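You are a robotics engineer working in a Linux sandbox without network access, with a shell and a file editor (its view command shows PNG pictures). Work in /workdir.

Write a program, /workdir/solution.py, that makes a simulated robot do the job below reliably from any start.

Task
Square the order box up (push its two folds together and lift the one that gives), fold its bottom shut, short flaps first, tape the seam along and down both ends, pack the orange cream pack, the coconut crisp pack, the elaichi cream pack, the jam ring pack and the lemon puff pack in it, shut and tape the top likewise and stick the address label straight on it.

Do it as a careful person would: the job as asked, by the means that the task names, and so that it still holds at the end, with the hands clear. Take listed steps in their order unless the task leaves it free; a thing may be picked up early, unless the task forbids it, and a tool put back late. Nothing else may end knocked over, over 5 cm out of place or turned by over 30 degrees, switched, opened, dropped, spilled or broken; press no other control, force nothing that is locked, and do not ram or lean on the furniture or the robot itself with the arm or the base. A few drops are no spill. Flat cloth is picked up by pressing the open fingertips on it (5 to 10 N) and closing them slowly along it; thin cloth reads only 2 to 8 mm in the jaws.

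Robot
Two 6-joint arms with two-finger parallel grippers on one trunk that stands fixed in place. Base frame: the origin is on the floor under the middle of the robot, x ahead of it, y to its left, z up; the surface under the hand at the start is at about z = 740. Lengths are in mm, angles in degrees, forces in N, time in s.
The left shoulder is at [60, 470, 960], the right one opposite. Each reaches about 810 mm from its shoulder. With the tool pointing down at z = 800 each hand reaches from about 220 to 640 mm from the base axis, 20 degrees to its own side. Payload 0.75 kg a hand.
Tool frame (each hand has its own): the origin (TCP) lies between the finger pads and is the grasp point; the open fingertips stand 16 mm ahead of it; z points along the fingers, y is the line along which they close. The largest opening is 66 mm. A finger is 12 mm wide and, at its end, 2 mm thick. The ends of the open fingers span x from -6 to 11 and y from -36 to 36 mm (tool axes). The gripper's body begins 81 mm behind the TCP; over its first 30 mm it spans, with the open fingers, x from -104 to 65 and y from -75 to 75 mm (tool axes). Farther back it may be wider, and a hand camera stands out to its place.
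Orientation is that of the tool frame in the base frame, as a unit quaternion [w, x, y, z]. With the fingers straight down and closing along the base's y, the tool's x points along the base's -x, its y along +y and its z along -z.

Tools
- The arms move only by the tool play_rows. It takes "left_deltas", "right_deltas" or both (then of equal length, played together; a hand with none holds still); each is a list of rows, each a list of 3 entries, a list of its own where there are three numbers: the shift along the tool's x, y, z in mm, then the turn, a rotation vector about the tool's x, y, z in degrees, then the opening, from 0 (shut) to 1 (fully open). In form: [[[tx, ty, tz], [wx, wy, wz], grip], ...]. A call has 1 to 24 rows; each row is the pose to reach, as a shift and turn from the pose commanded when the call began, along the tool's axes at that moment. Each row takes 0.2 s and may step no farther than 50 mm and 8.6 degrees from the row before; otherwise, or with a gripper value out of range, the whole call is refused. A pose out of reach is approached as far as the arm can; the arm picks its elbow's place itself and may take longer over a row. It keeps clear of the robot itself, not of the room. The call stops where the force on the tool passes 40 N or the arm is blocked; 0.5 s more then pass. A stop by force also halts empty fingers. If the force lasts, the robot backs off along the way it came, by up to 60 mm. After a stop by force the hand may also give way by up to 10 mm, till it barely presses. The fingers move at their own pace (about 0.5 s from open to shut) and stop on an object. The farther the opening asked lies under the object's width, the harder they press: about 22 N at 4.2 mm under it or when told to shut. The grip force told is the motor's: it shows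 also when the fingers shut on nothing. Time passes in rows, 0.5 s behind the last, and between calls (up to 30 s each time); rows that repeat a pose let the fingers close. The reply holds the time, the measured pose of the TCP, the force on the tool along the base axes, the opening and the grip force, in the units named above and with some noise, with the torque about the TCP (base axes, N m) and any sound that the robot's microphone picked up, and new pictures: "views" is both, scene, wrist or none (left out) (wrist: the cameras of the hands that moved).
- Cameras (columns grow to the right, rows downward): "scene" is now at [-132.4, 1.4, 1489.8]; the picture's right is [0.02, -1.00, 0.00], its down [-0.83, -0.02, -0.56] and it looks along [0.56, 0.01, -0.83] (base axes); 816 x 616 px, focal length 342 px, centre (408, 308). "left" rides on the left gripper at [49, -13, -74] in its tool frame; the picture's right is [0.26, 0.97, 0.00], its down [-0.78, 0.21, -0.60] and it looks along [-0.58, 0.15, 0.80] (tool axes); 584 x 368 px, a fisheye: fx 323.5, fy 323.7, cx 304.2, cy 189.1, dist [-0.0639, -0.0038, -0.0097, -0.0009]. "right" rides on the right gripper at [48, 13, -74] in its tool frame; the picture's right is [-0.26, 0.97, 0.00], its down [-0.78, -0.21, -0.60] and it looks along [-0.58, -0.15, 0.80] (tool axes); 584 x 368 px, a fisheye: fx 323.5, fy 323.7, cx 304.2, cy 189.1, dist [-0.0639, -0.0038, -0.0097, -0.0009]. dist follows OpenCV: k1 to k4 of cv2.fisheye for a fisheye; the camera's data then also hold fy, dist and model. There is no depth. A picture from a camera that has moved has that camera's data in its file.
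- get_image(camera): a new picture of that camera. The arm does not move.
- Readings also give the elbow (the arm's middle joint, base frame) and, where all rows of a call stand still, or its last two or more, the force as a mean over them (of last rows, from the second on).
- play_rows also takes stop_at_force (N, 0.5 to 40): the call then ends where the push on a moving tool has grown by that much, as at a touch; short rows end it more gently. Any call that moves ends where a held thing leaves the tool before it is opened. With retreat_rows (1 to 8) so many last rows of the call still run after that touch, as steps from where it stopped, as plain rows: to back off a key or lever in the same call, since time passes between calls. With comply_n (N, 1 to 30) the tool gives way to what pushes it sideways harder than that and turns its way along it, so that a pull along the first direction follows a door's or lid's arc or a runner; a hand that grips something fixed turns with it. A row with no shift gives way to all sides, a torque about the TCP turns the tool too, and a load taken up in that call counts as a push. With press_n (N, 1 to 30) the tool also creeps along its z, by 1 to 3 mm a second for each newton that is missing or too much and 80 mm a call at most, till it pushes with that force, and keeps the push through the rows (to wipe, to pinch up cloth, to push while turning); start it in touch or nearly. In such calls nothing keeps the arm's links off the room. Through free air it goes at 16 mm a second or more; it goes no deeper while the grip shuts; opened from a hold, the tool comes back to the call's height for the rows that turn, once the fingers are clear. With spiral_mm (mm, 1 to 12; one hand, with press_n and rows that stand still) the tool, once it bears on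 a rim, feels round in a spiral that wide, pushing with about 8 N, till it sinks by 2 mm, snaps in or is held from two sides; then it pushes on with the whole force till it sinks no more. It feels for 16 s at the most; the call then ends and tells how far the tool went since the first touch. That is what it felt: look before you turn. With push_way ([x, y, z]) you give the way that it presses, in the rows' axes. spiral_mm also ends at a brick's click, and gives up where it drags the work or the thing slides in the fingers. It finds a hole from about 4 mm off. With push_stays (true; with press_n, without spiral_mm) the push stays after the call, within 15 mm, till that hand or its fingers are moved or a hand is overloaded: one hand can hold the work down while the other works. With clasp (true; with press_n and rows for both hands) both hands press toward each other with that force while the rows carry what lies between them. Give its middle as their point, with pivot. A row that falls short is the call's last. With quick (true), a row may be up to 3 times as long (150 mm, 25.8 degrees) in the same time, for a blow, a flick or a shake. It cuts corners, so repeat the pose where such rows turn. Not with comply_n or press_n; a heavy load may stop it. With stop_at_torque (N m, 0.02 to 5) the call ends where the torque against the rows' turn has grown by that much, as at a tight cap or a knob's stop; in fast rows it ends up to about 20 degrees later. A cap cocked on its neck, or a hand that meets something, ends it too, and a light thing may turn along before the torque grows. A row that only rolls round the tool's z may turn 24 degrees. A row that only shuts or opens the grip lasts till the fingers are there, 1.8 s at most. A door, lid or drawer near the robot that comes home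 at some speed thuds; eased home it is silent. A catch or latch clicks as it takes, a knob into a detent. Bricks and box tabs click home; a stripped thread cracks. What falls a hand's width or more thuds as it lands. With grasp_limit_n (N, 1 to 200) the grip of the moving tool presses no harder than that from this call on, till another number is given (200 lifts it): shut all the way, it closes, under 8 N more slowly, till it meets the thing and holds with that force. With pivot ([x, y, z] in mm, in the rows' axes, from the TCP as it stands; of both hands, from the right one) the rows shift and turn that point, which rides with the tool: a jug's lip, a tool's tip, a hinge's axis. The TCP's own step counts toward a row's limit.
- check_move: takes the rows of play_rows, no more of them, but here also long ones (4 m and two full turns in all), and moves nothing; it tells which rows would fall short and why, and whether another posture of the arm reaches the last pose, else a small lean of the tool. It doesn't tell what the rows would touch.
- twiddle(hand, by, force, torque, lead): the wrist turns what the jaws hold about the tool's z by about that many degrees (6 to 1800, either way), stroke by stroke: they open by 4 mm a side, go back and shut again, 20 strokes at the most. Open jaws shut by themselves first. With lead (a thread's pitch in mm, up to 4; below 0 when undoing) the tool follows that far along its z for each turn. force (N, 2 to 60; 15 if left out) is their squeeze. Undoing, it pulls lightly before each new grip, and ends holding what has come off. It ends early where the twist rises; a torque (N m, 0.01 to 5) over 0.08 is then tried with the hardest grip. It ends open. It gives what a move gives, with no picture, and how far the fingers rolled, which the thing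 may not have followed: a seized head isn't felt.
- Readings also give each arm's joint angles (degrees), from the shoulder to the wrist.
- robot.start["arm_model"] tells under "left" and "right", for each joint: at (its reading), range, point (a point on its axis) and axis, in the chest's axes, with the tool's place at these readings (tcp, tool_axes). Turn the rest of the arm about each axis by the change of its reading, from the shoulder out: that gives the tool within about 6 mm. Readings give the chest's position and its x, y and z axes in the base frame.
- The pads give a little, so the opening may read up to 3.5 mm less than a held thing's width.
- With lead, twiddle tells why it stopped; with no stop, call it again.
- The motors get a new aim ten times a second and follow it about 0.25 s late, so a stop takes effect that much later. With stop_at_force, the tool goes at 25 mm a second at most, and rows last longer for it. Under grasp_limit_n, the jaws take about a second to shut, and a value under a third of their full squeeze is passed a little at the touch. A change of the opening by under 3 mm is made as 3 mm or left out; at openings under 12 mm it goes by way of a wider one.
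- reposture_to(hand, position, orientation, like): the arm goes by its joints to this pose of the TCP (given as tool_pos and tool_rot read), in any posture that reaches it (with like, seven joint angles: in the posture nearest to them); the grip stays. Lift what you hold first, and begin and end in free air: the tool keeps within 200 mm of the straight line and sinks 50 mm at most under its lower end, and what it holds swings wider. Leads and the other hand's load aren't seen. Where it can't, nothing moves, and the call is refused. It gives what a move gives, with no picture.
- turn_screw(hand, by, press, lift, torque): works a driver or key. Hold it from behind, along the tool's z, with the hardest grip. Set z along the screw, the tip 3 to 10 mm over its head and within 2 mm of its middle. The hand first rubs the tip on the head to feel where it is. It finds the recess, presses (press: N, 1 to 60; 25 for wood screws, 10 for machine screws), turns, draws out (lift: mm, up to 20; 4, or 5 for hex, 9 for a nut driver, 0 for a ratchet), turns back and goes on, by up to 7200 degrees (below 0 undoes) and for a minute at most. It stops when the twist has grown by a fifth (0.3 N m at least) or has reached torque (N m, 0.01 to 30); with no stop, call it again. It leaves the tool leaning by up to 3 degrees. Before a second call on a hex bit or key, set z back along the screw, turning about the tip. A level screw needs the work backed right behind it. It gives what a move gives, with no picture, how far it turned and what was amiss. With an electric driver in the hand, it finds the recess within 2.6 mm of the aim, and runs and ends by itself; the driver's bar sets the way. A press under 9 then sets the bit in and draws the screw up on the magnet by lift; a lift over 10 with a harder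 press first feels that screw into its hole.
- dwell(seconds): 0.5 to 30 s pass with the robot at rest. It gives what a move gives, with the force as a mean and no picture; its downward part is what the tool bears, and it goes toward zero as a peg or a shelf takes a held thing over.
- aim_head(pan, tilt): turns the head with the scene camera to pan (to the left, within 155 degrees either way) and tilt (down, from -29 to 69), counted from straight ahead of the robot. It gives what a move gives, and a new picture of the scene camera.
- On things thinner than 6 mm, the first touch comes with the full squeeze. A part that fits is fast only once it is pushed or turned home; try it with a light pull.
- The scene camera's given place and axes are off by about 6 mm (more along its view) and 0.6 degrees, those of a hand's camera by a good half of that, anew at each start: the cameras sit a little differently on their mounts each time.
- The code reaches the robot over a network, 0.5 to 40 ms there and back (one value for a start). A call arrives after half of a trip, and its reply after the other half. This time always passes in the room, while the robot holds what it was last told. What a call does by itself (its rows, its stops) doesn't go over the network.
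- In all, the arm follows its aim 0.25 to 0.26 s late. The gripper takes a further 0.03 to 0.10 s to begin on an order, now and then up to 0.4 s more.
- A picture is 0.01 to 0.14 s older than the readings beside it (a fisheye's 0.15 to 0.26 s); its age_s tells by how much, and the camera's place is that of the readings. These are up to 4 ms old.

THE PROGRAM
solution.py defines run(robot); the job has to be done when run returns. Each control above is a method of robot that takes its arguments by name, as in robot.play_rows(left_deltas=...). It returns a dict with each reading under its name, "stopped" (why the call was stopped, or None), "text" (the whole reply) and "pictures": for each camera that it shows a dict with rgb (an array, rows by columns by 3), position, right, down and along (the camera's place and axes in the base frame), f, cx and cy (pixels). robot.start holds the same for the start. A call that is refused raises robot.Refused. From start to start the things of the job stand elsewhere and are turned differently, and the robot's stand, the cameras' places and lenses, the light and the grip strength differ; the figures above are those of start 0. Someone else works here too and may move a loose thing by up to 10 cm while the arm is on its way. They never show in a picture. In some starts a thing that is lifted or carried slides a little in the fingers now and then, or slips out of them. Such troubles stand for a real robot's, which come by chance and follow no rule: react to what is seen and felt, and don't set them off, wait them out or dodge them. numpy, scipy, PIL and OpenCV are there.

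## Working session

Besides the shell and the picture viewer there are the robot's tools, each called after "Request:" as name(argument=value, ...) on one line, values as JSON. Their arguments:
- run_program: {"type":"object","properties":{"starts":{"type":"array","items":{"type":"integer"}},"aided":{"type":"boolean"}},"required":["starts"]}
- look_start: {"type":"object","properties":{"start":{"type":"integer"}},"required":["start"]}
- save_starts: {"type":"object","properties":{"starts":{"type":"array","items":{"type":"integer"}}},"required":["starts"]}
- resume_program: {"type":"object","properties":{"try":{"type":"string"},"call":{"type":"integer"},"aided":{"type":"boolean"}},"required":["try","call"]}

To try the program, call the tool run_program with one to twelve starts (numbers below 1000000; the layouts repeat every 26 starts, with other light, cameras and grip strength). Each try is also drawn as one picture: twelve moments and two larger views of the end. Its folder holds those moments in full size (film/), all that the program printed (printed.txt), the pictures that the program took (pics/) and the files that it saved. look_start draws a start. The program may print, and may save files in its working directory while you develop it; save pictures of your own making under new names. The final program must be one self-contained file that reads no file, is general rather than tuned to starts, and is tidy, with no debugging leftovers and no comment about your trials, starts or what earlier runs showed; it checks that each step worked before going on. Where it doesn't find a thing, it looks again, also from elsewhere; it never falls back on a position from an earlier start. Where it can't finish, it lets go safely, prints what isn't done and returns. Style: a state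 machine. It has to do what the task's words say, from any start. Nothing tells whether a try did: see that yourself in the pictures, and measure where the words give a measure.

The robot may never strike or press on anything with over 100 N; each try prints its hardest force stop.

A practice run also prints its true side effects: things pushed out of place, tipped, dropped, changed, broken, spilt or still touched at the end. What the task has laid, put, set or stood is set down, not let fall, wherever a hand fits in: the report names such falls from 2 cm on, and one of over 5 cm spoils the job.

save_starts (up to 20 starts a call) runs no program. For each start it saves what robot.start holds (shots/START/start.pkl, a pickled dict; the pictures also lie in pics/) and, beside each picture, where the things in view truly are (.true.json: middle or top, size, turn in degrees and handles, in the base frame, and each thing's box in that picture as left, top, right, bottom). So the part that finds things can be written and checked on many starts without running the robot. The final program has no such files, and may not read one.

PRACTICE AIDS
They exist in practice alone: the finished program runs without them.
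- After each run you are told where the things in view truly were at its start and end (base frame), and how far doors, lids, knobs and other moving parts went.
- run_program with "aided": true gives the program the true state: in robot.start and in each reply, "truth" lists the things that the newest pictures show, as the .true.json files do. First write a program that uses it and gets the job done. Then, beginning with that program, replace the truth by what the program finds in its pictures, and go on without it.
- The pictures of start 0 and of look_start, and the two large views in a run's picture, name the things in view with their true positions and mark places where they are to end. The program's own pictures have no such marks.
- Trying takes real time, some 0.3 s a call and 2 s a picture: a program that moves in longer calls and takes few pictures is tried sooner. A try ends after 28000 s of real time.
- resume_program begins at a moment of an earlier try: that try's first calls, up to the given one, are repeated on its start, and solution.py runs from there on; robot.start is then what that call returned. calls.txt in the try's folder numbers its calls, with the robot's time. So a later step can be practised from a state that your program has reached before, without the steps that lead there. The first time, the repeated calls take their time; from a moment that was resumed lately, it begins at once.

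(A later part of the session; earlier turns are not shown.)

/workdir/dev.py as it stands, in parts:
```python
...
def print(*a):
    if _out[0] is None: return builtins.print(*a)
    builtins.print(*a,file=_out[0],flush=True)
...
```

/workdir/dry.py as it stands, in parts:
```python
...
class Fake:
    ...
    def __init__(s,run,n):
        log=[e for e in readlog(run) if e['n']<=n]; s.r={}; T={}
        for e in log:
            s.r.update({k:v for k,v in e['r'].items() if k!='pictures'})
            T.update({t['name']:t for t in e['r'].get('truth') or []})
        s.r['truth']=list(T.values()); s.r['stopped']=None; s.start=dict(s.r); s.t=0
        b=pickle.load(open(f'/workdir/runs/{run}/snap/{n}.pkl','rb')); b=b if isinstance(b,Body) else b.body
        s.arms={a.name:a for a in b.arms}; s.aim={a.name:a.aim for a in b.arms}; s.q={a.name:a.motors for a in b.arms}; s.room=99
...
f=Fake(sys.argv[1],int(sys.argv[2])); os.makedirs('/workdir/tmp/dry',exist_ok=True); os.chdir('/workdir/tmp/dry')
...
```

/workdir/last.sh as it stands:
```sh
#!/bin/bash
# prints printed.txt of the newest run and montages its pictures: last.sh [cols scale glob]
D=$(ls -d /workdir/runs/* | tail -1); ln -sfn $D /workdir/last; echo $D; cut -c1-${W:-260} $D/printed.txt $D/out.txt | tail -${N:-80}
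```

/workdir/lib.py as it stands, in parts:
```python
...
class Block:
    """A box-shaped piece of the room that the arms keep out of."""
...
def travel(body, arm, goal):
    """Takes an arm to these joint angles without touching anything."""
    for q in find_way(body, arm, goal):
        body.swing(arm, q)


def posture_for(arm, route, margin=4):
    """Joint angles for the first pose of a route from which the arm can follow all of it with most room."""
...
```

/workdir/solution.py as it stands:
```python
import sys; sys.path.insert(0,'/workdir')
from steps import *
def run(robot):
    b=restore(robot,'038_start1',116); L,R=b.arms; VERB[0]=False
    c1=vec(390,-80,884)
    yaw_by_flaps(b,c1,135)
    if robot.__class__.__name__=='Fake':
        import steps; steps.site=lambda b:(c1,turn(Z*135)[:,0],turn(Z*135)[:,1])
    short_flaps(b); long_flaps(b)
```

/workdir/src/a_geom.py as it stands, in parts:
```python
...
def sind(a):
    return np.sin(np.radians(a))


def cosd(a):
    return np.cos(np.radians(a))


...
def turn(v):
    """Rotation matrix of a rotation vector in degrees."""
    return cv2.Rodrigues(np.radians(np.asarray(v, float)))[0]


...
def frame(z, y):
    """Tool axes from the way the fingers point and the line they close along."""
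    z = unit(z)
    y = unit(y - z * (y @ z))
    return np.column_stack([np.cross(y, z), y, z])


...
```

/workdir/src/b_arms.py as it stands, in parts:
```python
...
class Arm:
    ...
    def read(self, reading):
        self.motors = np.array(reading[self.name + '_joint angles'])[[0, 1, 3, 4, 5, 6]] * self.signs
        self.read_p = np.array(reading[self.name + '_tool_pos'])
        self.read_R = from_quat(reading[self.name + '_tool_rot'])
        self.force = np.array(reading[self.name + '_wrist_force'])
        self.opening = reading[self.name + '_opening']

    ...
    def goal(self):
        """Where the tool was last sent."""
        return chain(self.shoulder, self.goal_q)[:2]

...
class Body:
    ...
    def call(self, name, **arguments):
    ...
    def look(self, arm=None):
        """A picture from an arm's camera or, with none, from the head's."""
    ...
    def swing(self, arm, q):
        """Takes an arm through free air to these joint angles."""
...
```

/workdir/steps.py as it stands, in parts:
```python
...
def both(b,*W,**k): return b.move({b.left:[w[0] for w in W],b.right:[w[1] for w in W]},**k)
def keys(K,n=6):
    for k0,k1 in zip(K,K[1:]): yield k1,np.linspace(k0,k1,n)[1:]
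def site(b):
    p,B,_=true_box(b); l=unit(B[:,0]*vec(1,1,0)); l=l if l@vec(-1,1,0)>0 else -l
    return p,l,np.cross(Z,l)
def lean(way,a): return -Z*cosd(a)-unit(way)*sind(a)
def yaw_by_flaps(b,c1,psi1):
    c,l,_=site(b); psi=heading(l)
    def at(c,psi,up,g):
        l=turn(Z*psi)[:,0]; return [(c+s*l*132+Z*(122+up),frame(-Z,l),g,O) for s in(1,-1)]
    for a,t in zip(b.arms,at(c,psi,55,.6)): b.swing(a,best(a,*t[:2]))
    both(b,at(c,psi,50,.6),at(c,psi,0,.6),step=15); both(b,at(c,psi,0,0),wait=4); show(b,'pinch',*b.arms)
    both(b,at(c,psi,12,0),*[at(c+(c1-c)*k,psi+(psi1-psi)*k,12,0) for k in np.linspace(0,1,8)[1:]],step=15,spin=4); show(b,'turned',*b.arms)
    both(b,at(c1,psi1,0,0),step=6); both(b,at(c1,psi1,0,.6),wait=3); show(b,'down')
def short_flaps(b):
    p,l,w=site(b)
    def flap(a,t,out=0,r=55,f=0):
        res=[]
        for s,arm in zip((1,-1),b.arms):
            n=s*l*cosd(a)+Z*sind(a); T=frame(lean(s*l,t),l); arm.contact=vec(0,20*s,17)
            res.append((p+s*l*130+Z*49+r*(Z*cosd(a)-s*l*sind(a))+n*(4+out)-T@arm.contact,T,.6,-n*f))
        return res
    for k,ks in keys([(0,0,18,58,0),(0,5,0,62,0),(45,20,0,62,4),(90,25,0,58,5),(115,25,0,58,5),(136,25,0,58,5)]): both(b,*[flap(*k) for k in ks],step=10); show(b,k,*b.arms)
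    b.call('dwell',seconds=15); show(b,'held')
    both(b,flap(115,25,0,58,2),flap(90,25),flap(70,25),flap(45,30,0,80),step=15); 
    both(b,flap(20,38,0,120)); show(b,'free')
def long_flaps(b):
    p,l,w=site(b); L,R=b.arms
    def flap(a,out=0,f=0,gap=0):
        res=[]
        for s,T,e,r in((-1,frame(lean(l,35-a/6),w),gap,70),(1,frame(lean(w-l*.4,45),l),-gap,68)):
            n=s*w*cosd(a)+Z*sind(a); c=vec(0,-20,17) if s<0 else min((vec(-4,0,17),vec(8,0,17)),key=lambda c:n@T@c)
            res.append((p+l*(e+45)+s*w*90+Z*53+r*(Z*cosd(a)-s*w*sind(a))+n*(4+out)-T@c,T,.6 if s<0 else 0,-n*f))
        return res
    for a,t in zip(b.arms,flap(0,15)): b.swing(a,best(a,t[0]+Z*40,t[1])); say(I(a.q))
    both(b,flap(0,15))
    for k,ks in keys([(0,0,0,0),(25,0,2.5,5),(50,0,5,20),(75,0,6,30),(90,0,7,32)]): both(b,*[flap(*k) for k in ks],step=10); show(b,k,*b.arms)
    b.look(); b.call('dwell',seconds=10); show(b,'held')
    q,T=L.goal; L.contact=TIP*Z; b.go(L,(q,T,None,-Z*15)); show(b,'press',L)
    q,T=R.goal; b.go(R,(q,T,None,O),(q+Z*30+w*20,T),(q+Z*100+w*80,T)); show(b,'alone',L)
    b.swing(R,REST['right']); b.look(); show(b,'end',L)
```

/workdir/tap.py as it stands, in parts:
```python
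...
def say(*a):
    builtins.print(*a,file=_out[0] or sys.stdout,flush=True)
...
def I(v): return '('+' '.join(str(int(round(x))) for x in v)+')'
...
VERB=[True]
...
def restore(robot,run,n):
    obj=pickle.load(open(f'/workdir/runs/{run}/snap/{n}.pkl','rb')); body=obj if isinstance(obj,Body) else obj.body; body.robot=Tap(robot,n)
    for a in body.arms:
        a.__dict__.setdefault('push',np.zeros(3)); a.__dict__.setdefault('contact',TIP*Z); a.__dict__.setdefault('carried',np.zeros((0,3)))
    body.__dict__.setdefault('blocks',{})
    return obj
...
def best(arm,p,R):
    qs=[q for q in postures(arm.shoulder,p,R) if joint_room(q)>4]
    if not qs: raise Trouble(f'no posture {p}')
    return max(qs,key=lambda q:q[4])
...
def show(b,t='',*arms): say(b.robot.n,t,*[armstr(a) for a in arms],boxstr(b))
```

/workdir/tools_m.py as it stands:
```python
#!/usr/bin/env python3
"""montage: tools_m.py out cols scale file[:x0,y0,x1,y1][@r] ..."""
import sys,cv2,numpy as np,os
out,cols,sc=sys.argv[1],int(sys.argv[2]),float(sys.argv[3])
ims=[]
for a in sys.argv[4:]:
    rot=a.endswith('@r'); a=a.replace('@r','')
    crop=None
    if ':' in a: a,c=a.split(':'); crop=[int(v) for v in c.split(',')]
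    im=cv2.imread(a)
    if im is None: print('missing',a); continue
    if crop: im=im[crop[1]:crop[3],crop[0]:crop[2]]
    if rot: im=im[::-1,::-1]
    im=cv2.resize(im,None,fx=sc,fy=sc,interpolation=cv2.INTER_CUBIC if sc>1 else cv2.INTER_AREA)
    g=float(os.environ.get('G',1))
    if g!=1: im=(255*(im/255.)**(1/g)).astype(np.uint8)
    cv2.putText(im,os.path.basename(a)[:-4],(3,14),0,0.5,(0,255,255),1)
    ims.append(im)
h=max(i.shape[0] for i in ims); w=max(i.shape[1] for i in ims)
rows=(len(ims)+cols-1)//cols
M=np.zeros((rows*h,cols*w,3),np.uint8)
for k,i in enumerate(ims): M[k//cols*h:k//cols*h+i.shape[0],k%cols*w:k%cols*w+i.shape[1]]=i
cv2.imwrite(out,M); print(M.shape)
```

```bash
cd /workdir && python - <<'E'
s=open('steps.py').read()
s=s.replace("def lean(way,a)","""def blocks(b,top=1030,gun=True):
    T=b.robot.truth; p,l,w=site(b); B=b.blocks={'box':Block((p[0],p[1],(740+top)/2),(268,188,top-740),np.column_stack([l,w,Z])),'leaflet':Block((800,150,860),(180,480,240))}
    for n,size in(('order tray',(335,170,100)),('address label',(118,160,10)),('red tape gun',(310,125,60))):
        t=T.get(n)
        if t and (gun or 'gun' not in n): B[n]=Block(t.get('centre') or t['middle'],size,turn(Z*t['yaw']))
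def reach(b,arm,route): travel(b,arm,posture_for(arm,route)); say(arm.name,I(arm.q))
def lean(way,a)""")
s=s.replace("for a,t in zip(b.arms,at(c,psi,55,.6)): b.swing(a,best(a,*t[:2]))","blocks(b)\n    for i,a in enumerate(b.arms): reach(b,a,[w[i] for w in(at(c,psi,50,.6),at(c,psi,0,0),at(c1,psi1,0,0))])")
s=s.replace("both(b,at(c,psi,50,.6),at(c,psi,0,.6),step=15)","both(b,at(c,psi,50,.6),wait=2); both(b,at(c,psi,0,.6),step=15)")
s=s.replace("for a,t in zip(b.arms,flap(0,15)): b.swing(a,best(a,t[0]+Z*40,t[1])); say(I(a.q))\n    both(b,flap(0,15))","blocks(b)\n    for i,a in enumerate(b.arms): t=flap(0,15)[i]; reach(b,a,[(t[0]+Z*40,t[1]),t,flap(45)[i],flap(90,0,0,32)[i]])\n    both(b,[(*a.goal,t[2]) for a,t in zip(b.arms,flap(0))],wait=2); both(b,flap(0,15))")
s=s.replace("b.swing(R,REST['right']); b.look()","blocks(b,945); travel(b,R,REST['right']); b.look()")
open('steps.py','w').write(s)
E
python dry.py 038_start1 116; grep -E '^(left|right)' tmp/dry/out.txt
```

```text
dry ok, 97 s,  {'hands': (21, [9, 48, 3]), 'table': (143, [6, 21, 14]), 'stand': (110, [9, 35, 3]), 'pitch': (22, [9, 51]), 'room': (5, [9, 46, 14])}
left (-50 38 35 0 108 -53)
right (40 18 68 0 95 37)
left (-53 21 69 6 56 170)
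right (52 -17 122 19 34 -11)
```

Request:
resume_program(try="038_start1", call=116, aided=true)

```text
start 1: the program ran to its end; ended at 302 s after 40 calls; force stops 0; side effects: order box back bottom is still touched; picture: runs/040_start1/film.png
truly, at the start (base frame, mm): order box middle [421.0, 104.0, 742.0], turned -84.0 degrees; orange cream pack middle [313.0, 355.0, 766.0], turned -84.0 degrees; order box inside top [374.0, 99.0, 833.0], turned -84.0 degrees; coconut crisp pack middle [376.0, 367.0, 766.0], turned -87.0 degrees; elaichi cream pack middle [440.0, 367.0, 766.0], turned -83.0 degrees; jam ring pack middle [503.0, 379.0, 766.0], turned -86.0 degrees; lemon puff pack middle [568.0, 379.0, 766.0], turned -84.0 degrees; address label middle [637.0, -190.0, 815.0], turned -90.0 degrees; order box back bottom flap middle [340.0, -85.0, 752.0], turned to 0.0 degrees (shut 90.0, open 0.0); order box back wall middle [438.0, -75.0, 752.0], turned to 178.0 degrees (shut 90.0, open 0.0); order box front bottom flap middle [322.0, 94.0, 742.0], turned to 0.0 degrees (shut 90.0, open 0.0); order box left bottom flap middle [322.0, 135.0, 749.0], turned to 0.0 degrees (shut 90.0, open 0.0); order box left wall middle [417.0, 144.0, 749.0], turned to 2.0 degrees (shut 90.0, open 0.0); order tray middle [440.0, 370.0, 746.0], turned -85.0 degrees; order box back top flap middle [537.0, -65.0, 752.0], turned to 0.0 degrees (shut 90.0, open 0.0); order box front top flap middle [519.0, 114.0, 742.0], turned to 0.0 degrees (shut 90.0, open 0.0)
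truly, at the end (base frame, mm): order box middle [379.0, -120.0, 884.0], turned -35.0 degrees; orange cream pack middle [313.0, 355.0, 766.0], turned -84.0 degrees; order box inside top [431.0, -44.0, 931.0], turned -35.0 degrees; coconut crisp pack middle [376.0, 367.0, 766.0], turned -87.0 degrees; elaichi cream pack middle [440.0, 367.0, 766.0], turned -83.0 degrees; jam ring pack middle [503.0, 379.0, 766.0], turned -86.0 degrees; lemon puff pack middle [568.0, 379.0, 766.0], turned -84.0 degrees; address label middle [637.0, -190.0, 815.0], turned -90.0 degrees; order box back bottom flap middle [487.0, 27.0, 983.0], turned to 1.9 degrees (shut 90.0, open 0.0); order box left bottom flap middle [359.0, 4.0, 951.0], turned to 66.7 degrees (shut 90.0, open 0.0); order box back wall middle [488.0, 28.0, 884.0], turned to 91.6 degrees (shut 90.0, open 0.0); order box left wall middle [325.0, 29.0, 884.0], turned to 88.4 degrees (shut 90.0, open 0.0); order box front bottom flap middle [380.0, -119.0, 983.0], turned to 1.5 degrees (shut 90.0, open 0.0); order box right bottom flap middle [507.0, -96.0, 950.0], turned to 68.9 degrees (shut 90.0, open 0.0); order box back top flap middle [487.0, 28.0, 785.0], turned to 0.8 degrees (shut 90.0, open 0.0); order box left top flap middle [325.0, 29.0, 789.0], turned to -0.0 degrees (shut 90.0, open 0.0)
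truly, parts that move: order box back bottom flap turns from 90 (shut) to 0 (open) degrees: 0 at the start, 0 to 5.9 on the way, 1.9 at the end; order box back wall turns from 90 (shut) to 0 (open) degrees: 178 at the start, 89.8 to 178 on the way, 91.6 at the end; order box front bottom flap turns from 90 (shut) to 0 (open) degrees: 0 at the start, 0 to 5.5 on the way, 1.5 at the end; order box left bottom flap turns from 90 (shut) to 0 (open) degrees: 0 at the start, -1 to 111.2 on the way, 66.7 at the end; order box left wall turns from 90 (shut) to 0 (open) degrees: 2 at the start, 2 to 90.2 on the way, 88.4 at the end; order box back top flap turns from 90 (shut) to 0 (open) degrees: 0 at the start, -0.6 to 4.2 on the way, 0.8 at the end; order box front top flap turns from 90 (shut) to 0 (open) degrees: 0 at the start, -1.6 to 2 on the way, -1 at the end; order box right wall turns from 90 (shut) to 0 (open) degrees: 86.1 at the start, 86.1 to 90.2 on the way, 89.5 at the end
```

```bash
cd /workdir && ./last.sh | cut -c1-260; ls last/p
```

```text
/workdir/runs/040_start1
left (-50 36 36 0 108 -53)
right (40 17 68 0 95 37)
126 pinch L(386 76 1006) lag(-2 -2 0) push(0 0 0) F(4 -4 0) o2 R(400 -186 1003) lag(-1 1 -3) push(0 0 3) F(-1 0 -1) o2 box(394 -55 884) l93/-0 w/-0 h/-90 e1 lw=89 rw=89
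127 turned L(297 13 1018) lag(0 0 0) push(0 1 0) F(-2 5 -3) o2 R(481 -172 1018) lag(-2 2 0) push(2 1 1) F(-4 -4 -2) o2 box(390 -77 898) l135/-0 w/0 h/-90 e1 lw=90 rw=90
129 down box(389 -77 884) l135/-0 w/0 h/-90 e1 lw=90 rw=90
130 (0, 5, 0, 62, 0) L(308 4 1015) lag(0 -1 2) push(-1 1 -1) F(1 -2 -1) o39 R(472 -158 1014) lag(0 0 1) push(0 0 0) F(-2 -2 -1) o40 box(389 -77 884) l135/-0 w/0 h/-90 e1 lw=90 rw=90
131 (45, 20, 0, 62, 4) L(335 -23 1006) lag(0 0 4) push(3 -4 -5) F(0 -2 4) o40 R(447 -134 1001) lag(4 -4 -2) push(-3 3 -1) F(6 -1 4) o40 box(389 -77 884) l135/-0 w/-0 h/-90 e1 lbf=38 lw=90 rbf=41 rw=90
132 (90, 25, 0, 58, 5) L(347 -33 962) lag(1 1 1) push(0 0 -5) F(3 -5 5) o39 R(434 -122 958) lag(1 -2 -3) push(-1 0 -3) F(0 1 4) o39 box(389 -77 884) l135/0 w/0 h/-90 e2 lbf=84 lw=90 rbf=91 rw=90
133 (115, 25, 0, 58, 5) L(347 -30 943) lag(4 1 7) push(0 -2 -10) F(4 -4 13) o39 R(439 -121 944) lag(3 2 8) push(-3 -5 -9) F(0 2 16) o39 box(391 -75 884) l135/-0 w/0 h/-90 e2 lbf=104 lw=90 rbf=106 rw=90
134 (136, 25, 0, 58, 5) L(344 -22 940) lag(9 2 22) push(2 -7 -19) F(6 -4 14) o39 R(444 -122 939) lag(1 8 21) push(-1 -7 -16) F(-4 3 20) o39 box(392 -74 884) l135/-0 w/0 h/-90 e2 lbf=110 lw=90 rbf=113 rw=90
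135 held box(392 -74 884) l135/0 w/-0 h/-90 e2 lbf=111 lw=90 rbf=114 rw=90
137 free box(389 -81 884) l135/0 w/-0 h/-90 e3 lbf=67 lw=88 rbf=74 rw=88
left (-54 20 70 5 56 170)
right (52 -18 121 18 34 -10)
145 (25, 0, 2.5, 5) L(408 12 1020) lag(29 20 4) push(-6 -7 -3) F(5 11 2) o41 R(300 -111 1006) lag(-8 1 -4) push(8 6 -2) F(-11 -12 -1) o0 box(403 -73 884) l135/-0 w/-0 h/-90 e2 bbf=6 btf=4 fbf=6 lbf=67 lw=90 rbf=69 rw=90
146 L(422 28 1019) lag(0 0 0) push(0 0 0) F(1 0 0) o40 | R(320 -106 982) lag(0 0 1) push(0 0 0) F(2 3 0) o0 stopped in row 6 (left hand): the arm was blocked (hand on something outside); the command {'stopped in row 6 (left hand)': 'the arm was blocked (hand o
146 (50, 0, 5, 20) L(422 28 1019) lag(0 0 0) push(0 0 0) F(1 0 0) o40 R(320 -106 982) lag(0 0 1) push(0 0 0) F(2 3 0) o0 box(423 -58 884) l140/-0 w/-0 h/-90 e2 bbf=5 fbf=3 lbf=67 lw=90 rbf=69 rw=90
147 L(426 37 1017) lag(0 0 0) push(0 0 0) F(-1 2 0) o40 | R(332 -102 993) lag(0 0 1) push(0 0 0) F(0 -1 1) o0 stopped in row 11 (left hand): the arm was blocked (hand on something outside); the comman {'stopped in row 11 (left hand)': 'the arm was blocked (han
147 (75, 0, 6, 30) L(426 37 1017) lag(0 0 0) push(0 0 0) F(-1 2 0) o40 R(332 -102 993) lag(0 0 1) push(0 0 0) F(0 -1 1) o0 box(429 -50 884) l142/-0 w/-0 h/-90 e2 bbf=5 btf=2 fbf=5 lbf=67 lw=90 rbf=69 rw=90
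148 L(429 46 1009) lag(0 0 0) push(0 0 0) F(0 2 -1) o50 | R(345 -102 971) lag(0 0 0) push(0 0 0) F(0 0 0) o0 stopped in row 12 (left hand): the arm was blocked (hand on something outside); the comman {'stopped in row 12 (left hand)': 'the arm was blocked (hand
148 (90, 0, 7, 32) L(429 46 1009) lag(0 0 0) push(0 0 0) F(0 2 -1) o50 R(345 -102 971) lag(0 0 0) push(0 0 0) F(0 0 0) o0 box(438 -41 884) l144/-0 w/-0 h/-90 e2 fbf=2 ftf=-2 lbf=67 lw=90 rbf=69 rw=90
151 held box(437 -41 884) l144/-0 w/-0 h/-90 e2 bbf=4 fbf=2 lbf=67 lw=90 rbf=69 rw=90
152 press L(428 52 992) lag(-2 6 -16) push(2 -4 -7) F(1 2 2) o40 box(437 -41 884) l144/-0 w/-0 h/-90 e2 bbf=3 fbf=2 lbf=67 lw=90 rbf=69 rw=90
153 alone L(422 48 990) lag(-7 2 -18) push(4 -3 -6) F(0 1 1) o39 box(433 -46 884) l145/-0 w/-0 h/-90 e2 bbf=2 lbf=67 lw=88 rbf=69
156 end L(422 48 990) lag(-7 2 -19) push(3 -3 -6) F(0 0 0) o39 box(433 -46 884) l145/-0 w/-0 h/-90 e2 bbf=2 lbf=67 lw=88 rbf=69
150_scene.pkl
150_scene.png
156_scene.pkl
156_scene.png
```

```bash
cd /workdir && python - <<'E'
s=open('steps.py').read()
a=s.index("def short_flaps")
s=s[:a]+'''def short_flaps(b,deep=142):
    p,l,w=site(b)
    def flap(a,t,out=0,r=55,f=0):
        res=[]
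        for s,arm in zip((1,-1),b.arms):
            n=s*l*cosd(a)+Z*sind(a); T=frame(lean(s*l,t+(15*(a<60) if s>0 else 0)),w*s); arm.contact=vec(8 if a<80 else 2,0,17)
            res.append((p+s*l*130+Z*49+r*(Z*cosd(a)-s*l*sind(a))+n*(4+out)-T@arm.contact,T,.5,-n*f))
        return res
    K=[(0,15,15,66,0),(0,15,0,66,0),(45,15,0,62,4),(90,15,0,58,5),(115,15,0,58,5),(deep,15,0,58,5)]
    blocks(b)
    for i,a in enumerate(b.arms): reach(b,a,[flap(*k)[i] for k in [(0,15,25,90)]+K])
    for k,ks in keys([(0,15,25,90,0)]+K): both(b,*[flap(*k) for k in ks],step=10); show(b,k,*b.arms)
    b.call('dwell',seconds=20); show(b,'held')
    both(b,flap(115,15,0,58,2),flap(90,15),flap(70,15),flap(45,15,0,80),step=15); 
    both(b,flap(15,20,0,115)); show(b,'free')
def long_flaps(b):
    p,l,w=site(b); L,R=b.arms
    def flap(a,out=0,f=0,gap=12):
        res=[]
        for s,arm,t in((-1,L,35-a/4.5),(1,R,25+a/4.5)):
            n=s*w*cosd(a)+Z*sind(a); T=frame(lean(-s*l,t),-s*w); arm.contact=vec(8-12*np.clip(a/60,0,1),-21,17)
            res.append((p+l*(45-s*gap)+s*w*90+Z*53+69*(Z*cosd(a)-s*w*sind(a))+n*(4+out)-T@arm.contact,T,.62,-n*f))
        return res
    blocks(b)
    for i,a in enumerate(b.arms): t=flap(0,17)[i]; reach(b,a,[(t[0]+Z*40,t[1]),t,flap(45)[i],flap(90,0,0,25)[i]])
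    both(b,[(*a.goal,t[2]) for a,t in zip(b.arms,flap(0))],wait=2); both(b,flap(0,17))
    for k,ks in keys([(0,0,0,12),(25,0,2.5,12),(50,0,5,20),(75,0,6,25),(90,0,7,25)]):
        st=both(b,*[flap(*k) for k in ks],step=10); show(b,k,*b.arms)
        if st: return
    b.look(); b.call('dwell',seconds=10); show(b,'held')
    q,T=L.goal; L.contact=TIP*Z; b.go(L,(q,T,None,-Z*15)); show(b,'press',L)
    q,T=R.goal; b.go(R,(q,T,None,O),(q+Z*30-l*10,T),(q+Z*70-l*40,T)); show(b,'alone',L)
    blocks(b,945); travel(b,R,REST['right']); b.look(); show(b,'end',L)
'''
open('steps.py','w').write(s)
E
cat > solution.py <<'E'
import sys; sys.path.insert(0,'/workdir')
from steps import *
def run(robot):
    b=restore(robot,'040_start1',129); L,R=b.arms; VERB[0]=False
    if robot.__class__.__name__!='Fake': b.call('dwell',seconds=.5)
    both(b,[(a.goal[0]+Z*45,a.goal[1]) for a in b.arms])
    short_flaps(b); long_flaps(b)
E
python dry.py 040_start1 129; grep -E '^(left|right)' tmp/dry/out.txt
```

```text
DRY FAILED Trouble('the left arm has no posture for [ 411.   41. 1055.]') [7, 49, 14]
left (-66 2 97 10 52 160)
right (26 41 35 15 109 80)
```

```bash
cd /workdir && python - <<'E'
s=open('steps.py').read()
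s=s.replace("T=frame(lean(-s*l,t),-s*w); arm.contact=vec(8-12*np.clip(a/60,0,1),-21,17)","T=turn(Z*(-30 if s<0 else 0))@frame(lean(-s*l,t),-s*w); arm.contact=vec(8-12*np.clip(a/60,0,1),-23,17)").replace("T,.62,-n*f","T,.7,-n*f")
open('steps.py','w').write(s)
E
python dry.py 040_start1 129; grep -E '^(left|right)' tmp/dry/out.txt
```

```text
dry ok, 100 s,  {'hands': (24, [7, 52, 3]), 'table': (147, [7, 36, 3]), 'stand': (108, [7, 36, 3]), 'pitch': (29, [7, 49, 14]), 'room': (8, [7, 38, 3])}
left (-66 2 97 10 52 160)
right (26 41 35 15 109 80)
left (-43 19 74 -23 61 -137)
right (43 13 79 25 88 93)
```

Request:
resume_program(try="040_start1", call=129, aided=true)

```text
start 1: the program crashed; ended at 244 s after 6 calls; force stops 0; side effects: none; picture: runs/041_start1/film.png
truly, at the start (base frame, mm): order box middle [421.0, 104.0, 742.0], turned -84.0 degrees; orange cream pack middle [313.0, 355.0, 766.0], turned -84.0 degrees; order box inside top [374.0, 99.0, 833.0], turned -84.0 degrees; coconut crisp pack middle [376.0, 367.0, 766.0], turned -87.0 degrees; elaichi cream pack middle [440.0, 367.0, 766.0], turned -83.0 degrees; jam ring pack middle [503.0, 379.0, 766.0], turned -86.0 degrees; lemon puff pack middle [568.0, 379.0, 766.0], turned -84.0 degrees; address label middle [637.0, -190.0, 815.0], turned -90.0 degrees; order box back bottom flap middle [340.0, -85.0, 752.0], turned to 0.0 degrees (shut 90.0, open 0.0); order box back wall middle [438.0, -75.0, 752.0], turned to 178.0 degrees (shut 90.0, open 0.0); order box front bottom flap middle [322.0, 94.0, 742.0], turned to 0.0 degrees (shut 90.0, open 0.0); order box left bottom flap middle [322.0, 135.0, 749.0], turned to 0.0 degrees (shut 90.0, open 0.0); order box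 left wall middle [417.0, 144.0, 749.0], turned to 2.0 degrees (shut 90.0, open 0.0); order tray middle [440.0, 370.0, 746.0], turned -85.0 degrees; order box back top flap middle [537.0, -65.0, 752.0], turned to 0.0 degrees (shut 90.0, open 0.0); order box front top flap middle [519.0, 114.0, 742.0], turned to 0.0 degrees (shut 90.0, open 0.0)
truly, at the end (base frame, mm): order box middle [325.0, -142.0, 884.0], turned -45.0 degrees; orange cream pack middle [313.0, 355.0, 766.0], turned -84.0 degrees; order box inside top [390.0, -77.0, 931.0], turned -45.0 degrees; coconut crisp pack middle [376.0, 367.0, 766.0], turned -87.0 degrees; elaichi cream pack middle [440.0, 367.0, 766.0], turned -83.0 degrees; jam ring pack middle [503.0, 379.0, 766.0], turned -86.0 degrees; lemon puff pack middle [568.0, 379.0, 766.0], turned -84.0 degrees; address label middle [637.0, -190.0, 815.0], turned -90.0 degrees; order box right bottom flap middle [483.0, -170.0, 979.0], turned to -1.0 degrees (shut 90.0, open 0.0); order box left bottom flap middle [296.0, 16.0, 979.0], turned to -0.1 degrees (shut 90.0, open 0.0); order box left wall middle [296.0, 16.0, 884.0], turned to 90.1 degrees (shut 90.0, open 0.0); order box right wall middle [483.0, -170.0, 884.0], turned to 90.1 degrees (shut 90.0, open 0.0); order box front bottom flap middle [325.0, -142.0, 983.0], turned to 0.1 degrees (shut 90.0, open 0.0); order box back bottom flap middle [454.0, -12.0, 983.0], turned to 0.0 degrees (shut 90.0, open 0.0); order box back wall middle [454.0, -12.0, 884.0], turned to 89.9 degrees (shut 90.0, open 0.0); order box left top flap middle [296.0, 16.0, 789.0], turned to -0.0 degrees (shut 90.0, open 0.0)
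truly, parts that move: order box back bottom flap turns from 90 (shut) to 0 (open) degrees: 0 at the start, 0 to 0 on the way, 0 at the end; order box back wall turns from 90 (shut) to 0 (open) degrees: 178 at the start, 89.8 to 178 on the way, 89.9 at the end; order box front bottom flap turns from 90 (shut) to 0 (open) degrees: 0 at the start, 0 to 0.1 on the way, 0.1 at the end; order box left bottom flap turns from 90 (shut) to 0 (open) degrees: 0 at the start, -1 to 0.3 on the way, -0.1 at the end; order box left wall turns from 90 (shut) to 0 (open) degrees: 2 at the start, 2 to 90.2 on the way, 90.1 at the end; order box back top flap turns from 90 (shut) to 0 (open) degrees: 0 at the start, 0 to 0.4 on the way, 0.4 at the end; order box front top flap turns from 90 (shut) to 0 (open) degrees: 0 at the start, 0 to 0.5 on the way, 0.5 at the end; order box right wall turns from 90 (shut) to 0 (open) degrees: 86.1 at the start, 86.1 to 90.2 on the way, 90.1 at the end
Traceback (most recent call last):
  File "solution.py", line 7, in run
    short_flaps(b); long_flaps(b)
    ~~~~~~~~~~~^^^
  File "/workdir/steps.py", line 35, in short_flaps
    for i,a in enumerate(b.arms): reach(b,a,[flap(*k)[i] for k in [(0,15,25,90)]+K])
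                                  ~~~~~^^^^^^^^^^^^^^^^^^^^^^^^^^^^^^^^^^^^^^^^^^^^^
  File "/workdir/steps.py", line 14, in reach
    def reach(b,arm,route): travel(b,arm,posture_for(arm,route)); say(arm.name,I(arm.q))
                                         ~~~~~~~~~~~^^^^^^^^^^^
  File "/workdir/lib.py", line 615, in posture_for
    raise Trouble(f'the {arm.name} arm has no posture for {np.round(route[0][0])}')
lib.Trouble: the right arm has no posture for [ 511. -198. 1037.]
```

```bash
cd /workdir && ./last.sh | cut -c1-260; ls last/p
```

```text
/workdir/runs/041_start1
Traceback (most recent call last):
  File "solution.py", line 7, in run
    short_flaps(b); long_flaps(b)
    ~~~~~~~~~~~^^^
  File "/workdir/steps.py", line 35, in short_flaps
    for i,a in enumerate(b.arms): reach(b,a,[flap(*k)[i] for k in [(0,15,25,90)]+K])
                                  ~~~~~^^^^^^^^^^^^^^^^^^^^^^^^^^^^^^^^^^^^^^^^^^^^^
  File "/workdir/steps.py", line 14, in reach
    def reach(b,arm,route): travel(b,arm,posture_for(arm,route)); say(arm.name,I(arm.q))
                                         ~~~~~~~~~~~^^^^^^^^^^^
  File "/workdir/lib.py", line 615, in posture_for
    raise Trouble(f'the {arm.name} arm has no posture for {np.round(route[0][0])}')
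lib.Trouble: the right arm has no posture for [ 511. -198. 1037.]
left (-69 4 95 15 54 150)ls: cannot access 'last/p': No such file or directory
```

```bash
cd /workdir && python - <<'E'
s=open('steps.py').read()
s=s.replace("T=frame(lean(s*l,t+(15*(a<60) if s>0 else 0)),w*s)","T=frame(lean(s*l,t+(15*(a<60) if s>0 else 0)) if s>0 else lean(-l*min(1,a/90+.3)+w*max(0,1-a/90),t+10*max(0,1-a/90)),w*s)")
s+='''
def guard(f):
    def run(robot):
        try: f(robot)
        except Exception as e:
            if robot.__class__.__name__=='Fake': raise
            import traceback; say('FAILED',repr(e),[t.lineno for t in traceback.extract_tb(e.__traceback__)])
    return run
'''
open('steps.py','w').write(s)
s=open('solution.py').read().replace("def run","@guard\ndef run"); open('solution.py','w').write(s)
s=open('last.sh').read(); print(s)
E
python dry.py 040_start1 129; grep -E '^(left|right)' tmp/dry/out.txt
```

```text
#!/bin/bash
# prints printed.txt of the newest run and montages its pictures: last.sh [cols scale glob]
D=$(ls -d /workdir/runs/* | tail -1); ln -sfn $D /workdir/last; echo $D; cut -c1-${W:-260} $D/printed.txt $D/out.txt | tail -${N:-80}

dry ok, 94 s,  {'hands': (24, [61, 8, 52, 3]), 'table': (147, [61, 8, 36, 3]), 'stand': (108, [61, 8, 36, 3]), 'pitch': (29, [61, 8, 49, 14]), 'room': (8, [61, 8, 38, 3])}
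left (-66 2 97 10 52 160)
right (26 16 79 14 66 74)
left (-43 19 74 -23 61 -137)
right (43 13 79 25 89 93)
```

```bash
cd /workdir && python - <<'E'
s=open('dry.py').read()
s=s.replace("T.update({t['name']:t for t in e['r'].get('truth') or []})","T={t['name']:t for t in e['r'].get('truth') or []} or T")
open('dry.py','w').write(s)
s=open('steps.py').read()
s=s.replace("B=b.blocks={'box':Block((p[0],p[1],(740+top)/2),(268,188,top-740),np.column_stack([l,w,Z])),'leaflet':Block((800,150,860),(180,480,240))}","B=b.blocks; B.update(box=Block((p[0],p[1],(740+top)/2),(268,188,top-740),np.column_stack([l,w,Z])),leaflet=Block((800,150,860),(180,480,240)))")
open('steps.py','w').write(s)
E
python dry.py 040_start1 129; grep -E '^(left|right)' tmp/dry/out.txt
```

```text
dry ok, 94 s,  {'hands': (24, [61, 8, 52, 3]), 'table': (147, [61, 8, 36, 3]), 'stand': (102, [61, 8, 36, 3]), 'pitch': (30, [61, 8, 49, 14]), 'room': (10, [61, 8, 52, 3])}
left (-69 4 94 14 54 150)
right (26 19 74 16 68 69)
left (-45 16 78 -20 58 -144)
right (42 13 78 25 91 87)
```

Request:
resume_program(try="040_start1", call=129, aided=true)

```text
start 1: the program ran to its end; ended at 320 s after 36 calls; force stops 0; side effects: order box back bottom is still touched; order box front bottom is still touched; picture: runs/042_start1/film.png
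truly, at the start (base frame, mm): order box middle [421.0, 104.0, 742.0], turned -84.0 degrees; orange cream pack middle [313.0, 355.0, 766.0], turned -84.0 degrees; order box inside top [374.0, 99.0, 833.0], turned -84.0 degrees; coconut crisp pack middle [376.0, 367.0, 766.0], turned -87.0 degrees; elaichi cream pack middle [440.0, 367.0, 766.0], turned -83.0 degrees; jam ring pack middle [503.0, 379.0, 766.0], turned -86.0 degrees; lemon puff pack middle [568.0, 379.0, 766.0], turned -84.0 degrees; address label middle [637.0, -190.0, 815.0], turned -90.0 degrees; order box back bottom flap middle [340.0, -85.0, 752.0], turned to 0.0 degrees (shut 90.0, open 0.0); order box back wall middle [438.0, -75.0, 752.0], turned to 178.0 degrees (shut 90.0, open 0.0); order box front bottom flap middle [322.0, 94.0, 742.0], turned to 0.0 degrees (shut 90.0, open 0.0); order box left bottom flap middle [322.0, 135.0, 749.0], turned to 0.0 degrees (shut 90.0, open 0.0); order box left wall middle [417.0, 144.0, 749.0], turned to 2.0 degrees (shut 90.0, open 0.0); order tray middle [440.0, 370.0, 746.0], turned -85.0 degrees; order box back top flap middle [537.0, -65.0, 752.0], turned to 0.0 degrees (shut 90.0, open 0.0); order box front top flap middle [519.0, 114.0, 742.0], turned to 0.0 degrees (shut 90.0, open 0.0)
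truly, at the end (base frame, mm): order box middle [321.0, -144.0, 883.0], turned -45.0 degrees; orange cream pack middle [313.0, 355.0, 766.0], turned -84.0 degrees; order box inside top [386.0, -79.0, 930.0], turned -45.0 degrees; coconut crisp pack middle [376.0, 367.0, 766.0], turned -87.0 degrees; elaichi cream pack middle [440.0, 367.0, 766.0], turned -83.0 degrees; jam ring pack middle [503.0, 379.0, 766.0], turned -86.0 degrees; lemon puff pack middle [568.0, 379.0, 766.0], turned -84.0 degrees; address label middle [637.0, -190.0, 815.0], turned -90.0 degrees; order box left bottom flap middle [326.0, -20.0, 933.0], turned to 89.1 degrees (shut 90.0, open 0.0); order box back bottom flap middle [423.0, -48.0, 951.0], turned to 71.5 degrees (shut 90.0, open 0.0); order box left wall middle [294.0, 13.0, 883.0], turned to 88.8 degrees (shut 90.0, open 0.0); order box front bottom flap middle [352.0, -114.0, 951.0], turned to 71.1 degrees (shut 90.0, open 0.0); order box back wall middle [454.0, -17.0, 883.0], turned to 91.2 degrees (shut 90.0, open 0.0); order box right bottom flap middle [449.0, -141.0, 933.0], turned to 89.1 degrees (shut 90.0, open 0.0); order box left top flap middle [295.0, 13.0, 788.0], turned to -0.0 degrees (shut 90.0, open 0.0); order box back top flap middle [458.0, -13.0, 785.0], turned to -6.9 degrees (shut 90.0, open 0.0)
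truly, parts that move: order box back bottom flap turns from 90 (shut) to 0 (open) degrees: 0 at the start, -0.1 to 71.5 on the way, 71.5 at the end; order box back wall turns from 90 (shut) to 0 (open) degrees: 178 at the start, 89.9 to 178 on the way, 91.2 at the end; order box front bottom flap turns from 90 (shut) to 0 (open) degrees: 0 at the start, 0 to 71.4 on the way, 71.1 at the end; order box left bottom flap turns from 90 (shut) to 0 (open) degrees: 0 at the start, -0.1 to 144.7 on the way, 89.1 at the end; order box left wall turns from 90 (shut) to 0 (open) degrees: 2 at the start, 2 to 90.1 on the way, 88.8 at the end; order box back top flap turns from 90 (shut) to 0 (open) degrees: 0 at the start, -6.9 to 0.6 on the way, -6.9 at the end; order box front top flap turns from 90 (shut) to 0 (open) degrees: 0 at the start, 0 to 0.5 on the way, 0.1 at the end; order box right bottom flap turns from 90 (shut) to 0 (open) degrees: -1 at the start, -1 to 145 on the way, 89.1 at the end
```

```bash
cd /workdir && ./last.sh | cut -c1-260; ls last/p
```

```text
/workdir/runs/042_start1
left (-69 4 95 15 54 150)
right (26 18 74 16 68 69)
139 (0, 15, 15, 66, 0) L(272 39 1009) lag(-1 0 0) push(0 0 0) F(0 -1 1) o33 R(497 -194 1013) lag(0 0 0) push(0 0 0) F(5 2 0) o34 box(389 -77 884) l135/-0 w/0 h/-90 e1 lw=90 rw=90
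140 (0, 15, 0, 66, 0) L(283 28 1010) lag(-1 -1 0) push(-1 1 1) F(-1 3 -1) o33 R(489 -186 1013) lag(2 -3 0) push(-1 0 0) F(6 2 2) o33 box(389 -77 884) l135/-0 w/0 h/-90 e1 lw=90 rw=90
141 (45, 15, 0, 62, 4) L(313 -6 991) lag(-3 -3 1) push(1 2 -2) F(-4 5 2) o33 R(467 -161 992) lag(7 -10 -1) push(-3 5 -2) F(0 -5 1) o33 box(387 -75 884) l135/0 w/0 h/-90 e2 lbf=42 lw=88 rbf=35 rw=88
142 (90, 15, 0, 58, 5) L(331 -22 948) lag(-3 -1 -5) push(0 2 -1) F(-1 -1 6) o33 R(452 -141 953) lag(7 -9 0) push(-2 2 -5) F(-2 -3 5) o34 box(387 -74 884) l134/-0 w/0 h/-90 e3 lbf=91 lw=88 rbf=89 rw=88
143 (115, 15, 0, 58, 5) L(328 -19 923) lag(-4 0 -5) push(-1 2 -1) F(2 -5 4) o33 R(448 -138 925) lag(1 -3 -3) push(2 -1 -2) F(0 3 4) o34 box(387 -74 884) l134/-0 w/0 h/-90 e4 lbf=118 lw=88 rbf=122 rw=88
144 (142, 15, 0, 58, 5) L(318 -7 904) lag(-2 1 -2) push(-1 1 -2) F(3 -6 1) o33 R(457 -145 906) lag(-2 0 0) push(5 -2 -4) F(-4 2 8) o34 box(387 -74 884) l135/-0 w/-0 h/-90 e4 lbf=144 lw=88 rbf=145 rw=88
145 held box(387 -75 884) l135/-0 w/-0 h/-90 e4 lbf=145 lw=88 rbf=145 rw=88
147 free box(387 -75 884) l135/0 w/-0 h/-90 e3 lbf=88 lw=88 rbf=88 rw=88
left (-44 15 78 -20 58 -143)
right (43 13 78 25 91 88)
154 (25, 0, 2.5, 12) L(382 27 1015) lag(14 12 1) push(-2 -7 -3) F(-1 10 1) o47 R(343 -92 1015) lag(0 -4 1) push(4 6 -3) F(-6 -8 1) o47 box(393 -72 883) l133/0 w/0 h/-90 e3 bbf=14 fbf=16 lbf=88 lw=88 rbf=88 rw=88
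155 (50, 0, 5, 20) L(358 5 999) lag(11 7 -1) push(-6 -2 -2) F(3 6 2) o47 R(363 -75 999) lag(-1 0 0) push(3 3 -4) F(-6 -6 5) o47 box(392 -73 883) l133/0 w/-0 h/-90 e3 bbf=44 fbf=44 lbf=89 lw=88 rbf=89 rw=88
156 (75, 0, 6, 25) L(359 4 982) lag(26 16 7) push(-6 -5 -10) F(2 13 11) o45 R(375 -67 981) lag(-3 1 7) push(5 4 -10) F(-12 -10 15) o45 box(403 -64 883) l135/0 w/-0 h/-90 e3 bbf=61 fbf=59 lbf=89 lw=88 rbf=89 rw=88
157 (90, 0, 7, 25) L(367 9 968) lag(37 24 10) push(-5 -8 -14) F(0 18 16) o44 R(377 -68 969) lag(-4 -2 14) push(7 7 -12) F(-6 -11 24) o44 box(406 -62 883) l135/0 w/-0 h/-90 e3 bbf=70 fbf=70 lbf=89 lw=89 rbf=89 rw=89
160 held box(406 -62 882) l135/0 w/-0 h/-90 e3 bbf=71 fbf=71 lbf=89 lw=89 rbf=89 rw=89
161 press L(369 9 968) lag(38 25 9) push(-3 -12 -23) F(2 14 28) o44 box(406 -62 882) l135/0 w/-0 h/-90 e3 bbf=71 fbf=71 lbf=89 lw=89 rbf=89 rw=89
162 alone L(350 -9 968) lag(19 7 10) push(-5 1 -20) F(5 -1 20) o45 box(388 -81 882) l135/0 w/0 h/-90 e3 bbf=71 fbf=71 lbf=89 lw=89 rbf=89 rw=89
165 end L(350 -9 967) lag(19 7 9) push(-5 2 -19) F(3 1 20) o45 box(387 -81 882) l134/0 w/0 h/-90 e3 bbf=72 btf=-7 fbf=71 lbf=89 lw=89 rbf=89
159_scene.pkl
159_scene.png
165_scene.pkl
165_scene.png
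```

```bash
cd /workdir && ./tools_m.py tmp/m.png 2 3 last/p/159_scene.png:330,150,560,330 last/p/165_scene.png:330,150,560,330
```

```text
(540, 1380, 3)
```

View /workdir/tmp/m.png

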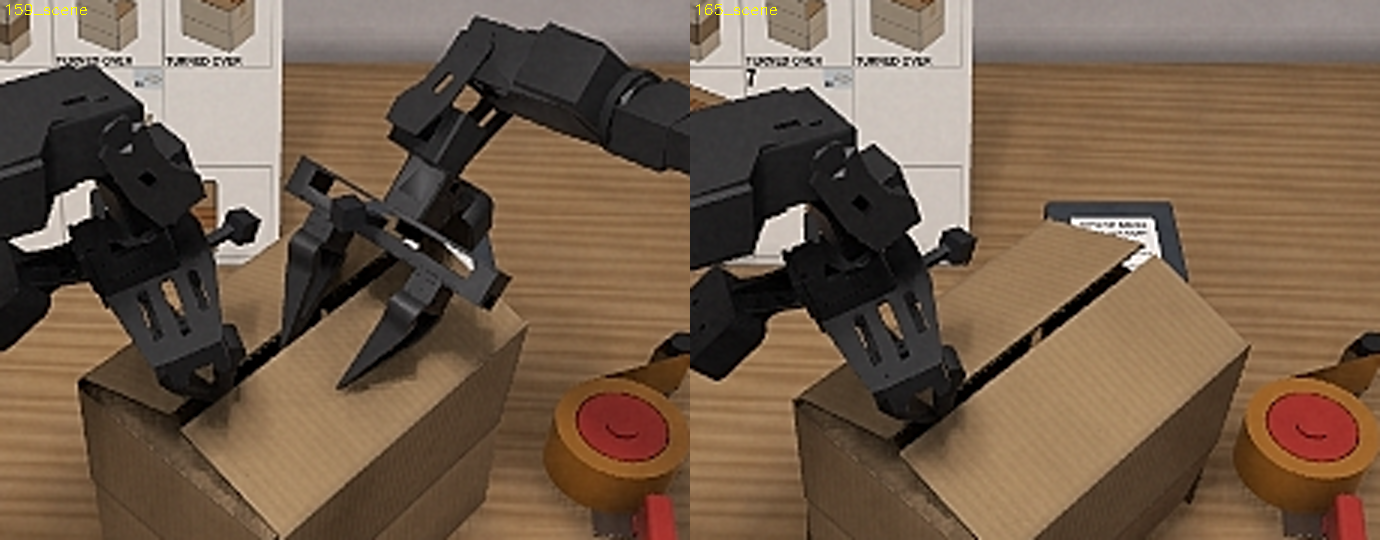

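```bash
cd /workdir && python - <<'E'
s=open('steps.py').read()
a=s.index("def long_flaps"); z=s.index("def guard")
s=s[:a]+'''def long_flaps(b):
    p,l,w=site(b); L,R=b.arms
    def flap(a,out=0,f=0,gap=12,roll=0):
        res=[]
        for s,arm in((-1,L),(1,R)):
            n=s*w*cosd(a)+Z*sind(a)
            if s<0: T=turn(l*roll)@turn(Z*-25)@frame(lean(l,35-a/4.5),w); arm.contact=vec(8-12*np.clip(a/60,0,1),-22,17)
            else: T=frame(lean(w-l*.6,45),l); arm.contact=min((vec(-4,0,17),vec(8,0,17)),key=lambda c:n@T@c)
            res.append((p+l*(45-s*gap)+s*w*90+Z*53+69*(Z*cosd(a)-s*w*sind(a))+n*(4+out)-T@arm.contact,T,.66 if s<0 else 0,-n*f))
        return res
    K=[(0,0,0,12,0),(20,0,5,12,5),(45,0,6,20,20),(70,0,6,28,20),(85,0,7,30,12),(90,0,7,30,0)]
    blocks(b)
    for i,a in enumerate(b.arms): t=flap(0,17)[i]; reach(b,a,[(t[0]+Z*40,t[1]),t]+[flap(*k)[i] for k in K])
    both(b,[(*a.goal,t[2]) for a,t in zip(b.arms,flap(0))],wait=2); both(b,flap(0,17))
    for k,ks in keys(K):
        st=both(b,*[flap(*k) for k in ks],step=10); show(b,k,*b.arms)
        if st: return
    b.look(); b.call('dwell',seconds=10); show(b,'held')
    q,T=L.goal; L.contact=TIP*Z; b.go(L,(q,T,None,-Z*15)); show(b,'press',L)
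    q,T=R.goal; b.go(R,(q,T,None,O),(q+Z*30-l*10+w*10,T),(q+Z*70-l*40+w*40,T)); show(b,'alone',L)
    blocks(b,945); travel(b,R,REST['right']); b.look(); show(b,'end',L)

'''+s[z:]
open('steps.py','w').write(s)
E
cat > solution.py <<'E'
import sys; sys.path.insert(0,'/workdir')
from steps import *
@guard
def run(robot):
    b=restore(robot,'042_start1',147); L,R=b.arms; VERB[0]=False
    long_flaps(b)
E
python dry.py 042_start1 147; grep -E '^(left|right)' tmp/dry/out.txt
```

```text
dry ok, 39 s,  {'hands': (33, [64, 6, 55, 3]), 'table': (185, [64, 6, 60]), 'stand': (119, [64, 6, 58]), 'pitch': (29, [64, 6, 52, 14]), 'room': (5, [64, 6, 55, 3])}
left (-46 15 79 -17 56 -150)
right (46 -17 120 33 41 -25)
```

Request:
resume_program(try="042_start1", call=147, aided=true)

```text
start 1: the program ran to its end; ended at 323 s after 19 calls; force stops 0; side effects: order box back bottom is still touched; order box front bottom is still touched; picture: runs/043_start1/film.png
truly, at the start (base frame, mm): order box middle [421.0, 104.0, 742.0], turned -84.0 degrees; orange cream pack middle [313.0, 355.0, 766.0], turned -84.0 degrees; order box inside top [374.0, 99.0, 833.0], turned -84.0 degrees; coconut crisp pack middle [376.0, 367.0, 766.0], turned -87.0 degrees; elaichi cream pack middle [440.0, 367.0, 766.0], turned -83.0 degrees; jam ring pack middle [503.0, 379.0, 766.0], turned -86.0 degrees; lemon puff pack middle [568.0, 379.0, 766.0], turned -84.0 degrees; address label middle [637.0, -190.0, 815.0], turned -90.0 degrees; order box back bottom flap middle [340.0, -85.0, 752.0], turned to 0.0 degrees (shut 90.0, open 0.0); order box back wall middle [438.0, -75.0, 752.0], turned to 178.0 degrees (shut 90.0, open 0.0); order box front bottom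 flap middle [322.0, 94.0, 742.0], turned to 0.0 degrees (shut 90.0, open 0.0); order box left bottom flap middle [322.0, 135.0, 749.0], turned to 0.0 degrees (shut 90.0, open 0.0); order box left wall middle [417.0, 144.0, 749.0], turned to 2.0 degrees (shut 90.0, open 0.0); order tray middle [440.0, 370.0, 746.0], turned -85.0 degrees; order box back top flap middle [537.0, -65.0, 752.0], turned to 0.0 degrees (shut 90.0, open 0.0); order box front top flap middle [519.0, 114.0, 742.0], turned to 0.0 degrees (shut 90.0, open 0.0)
truly, at the end (base frame, mm): order box middle [348.0, -141.0, 884.0], turned -36.0 degrees; orange cream pack middle [313.0, 355.0, 766.0], turned -84.0 degrees; order box inside top [402.0, -67.0, 931.0], turned -36.0 degrees; coconut crisp pack middle [376.0, 367.0, 766.0], turned -87.0 degrees; elaichi cream pack middle [440.0, 367.0, 766.0], turned -83.0 degrees; jam ring pack middle [503.0, 379.0, 766.0], turned -86.0 degrees; lemon puff pack middle [568.0, 379.0, 766.0], turned -84.0 degrees; address label middle [637.0, -190.0, 815.0], turned -90.0 degrees; order box left bottom flap middle [332.0, -13.0, 933.0], turned to 90.0 degrees (shut 90.0, open 0.0); order box left wall middle [294.0, 13.0, 884.0], turned to 91.8 degrees (shut 90.0, open 0.0); order box back bottom flap middle [425.0, -27.0, 937.0], turned to 90.3 degrees (shut 90.0, open 0.0); order box front bottom flap middle [375.0, -104.0, 937.0], turned to 90.2 degrees (shut 90.0, open 0.0); order box back wall middle [452.0, 10.0, 884.0], turned to 88.2 degrees (shut 90.0, open 0.0); order box left top flap middle [294.0, 13.0, 789.0], turned to -0.0 degrees (shut 90.0, open 0.0); order box right bottom flap middle [469.0, -118.0, 933.0], turned to 90.0 degrees (shut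 90.0, open 0.0); order box back top flap middle [452.0, 10.0, 785.0], turned to -0.3 degrees (shut 90.0, open 0.0)
truly, parts that move: order box back bottom flap turns from 90 (shut) to 0 (open) degrees: 0 at the start, 0 to 90.3 on the way, 90.3 at the end; order box back wall turns from 90 (shut) to 0 (open) degrees: 178 at the start, 88.2 to 178 on the way, 88.2 at the end; order box front bottom flap turns from 90 (shut) to 0 (open) degrees: 0 at the start, 0 to 90.3 on the way, 90.2 at the end; order box left bottom flap turns from 90 (shut) to 0 (open) degrees: 0 at the start, -0.1 to 144.7 on the way, 90 at the end; order box left wall turns from 90 (shut) to 0 (open) degrees: 2 at the start, 2 to 91.8 on the way, 91.8 at the end; order box back top flap turns from 90 (shut) to 0 (open) degrees: 0 at the start, -0.3 to 0.6 on the way, -0.3 at the end; order box front top flap turns from 90 (shut) to 0 (open) degrees: 0 at the start, -0.2 to 1.3 on the way, -0.2 at the end; order box right bottom flap turns from 90 (shut) to 0 (open) degrees: -1 at the start, -1 to 145 on the way, 90 at the end
```

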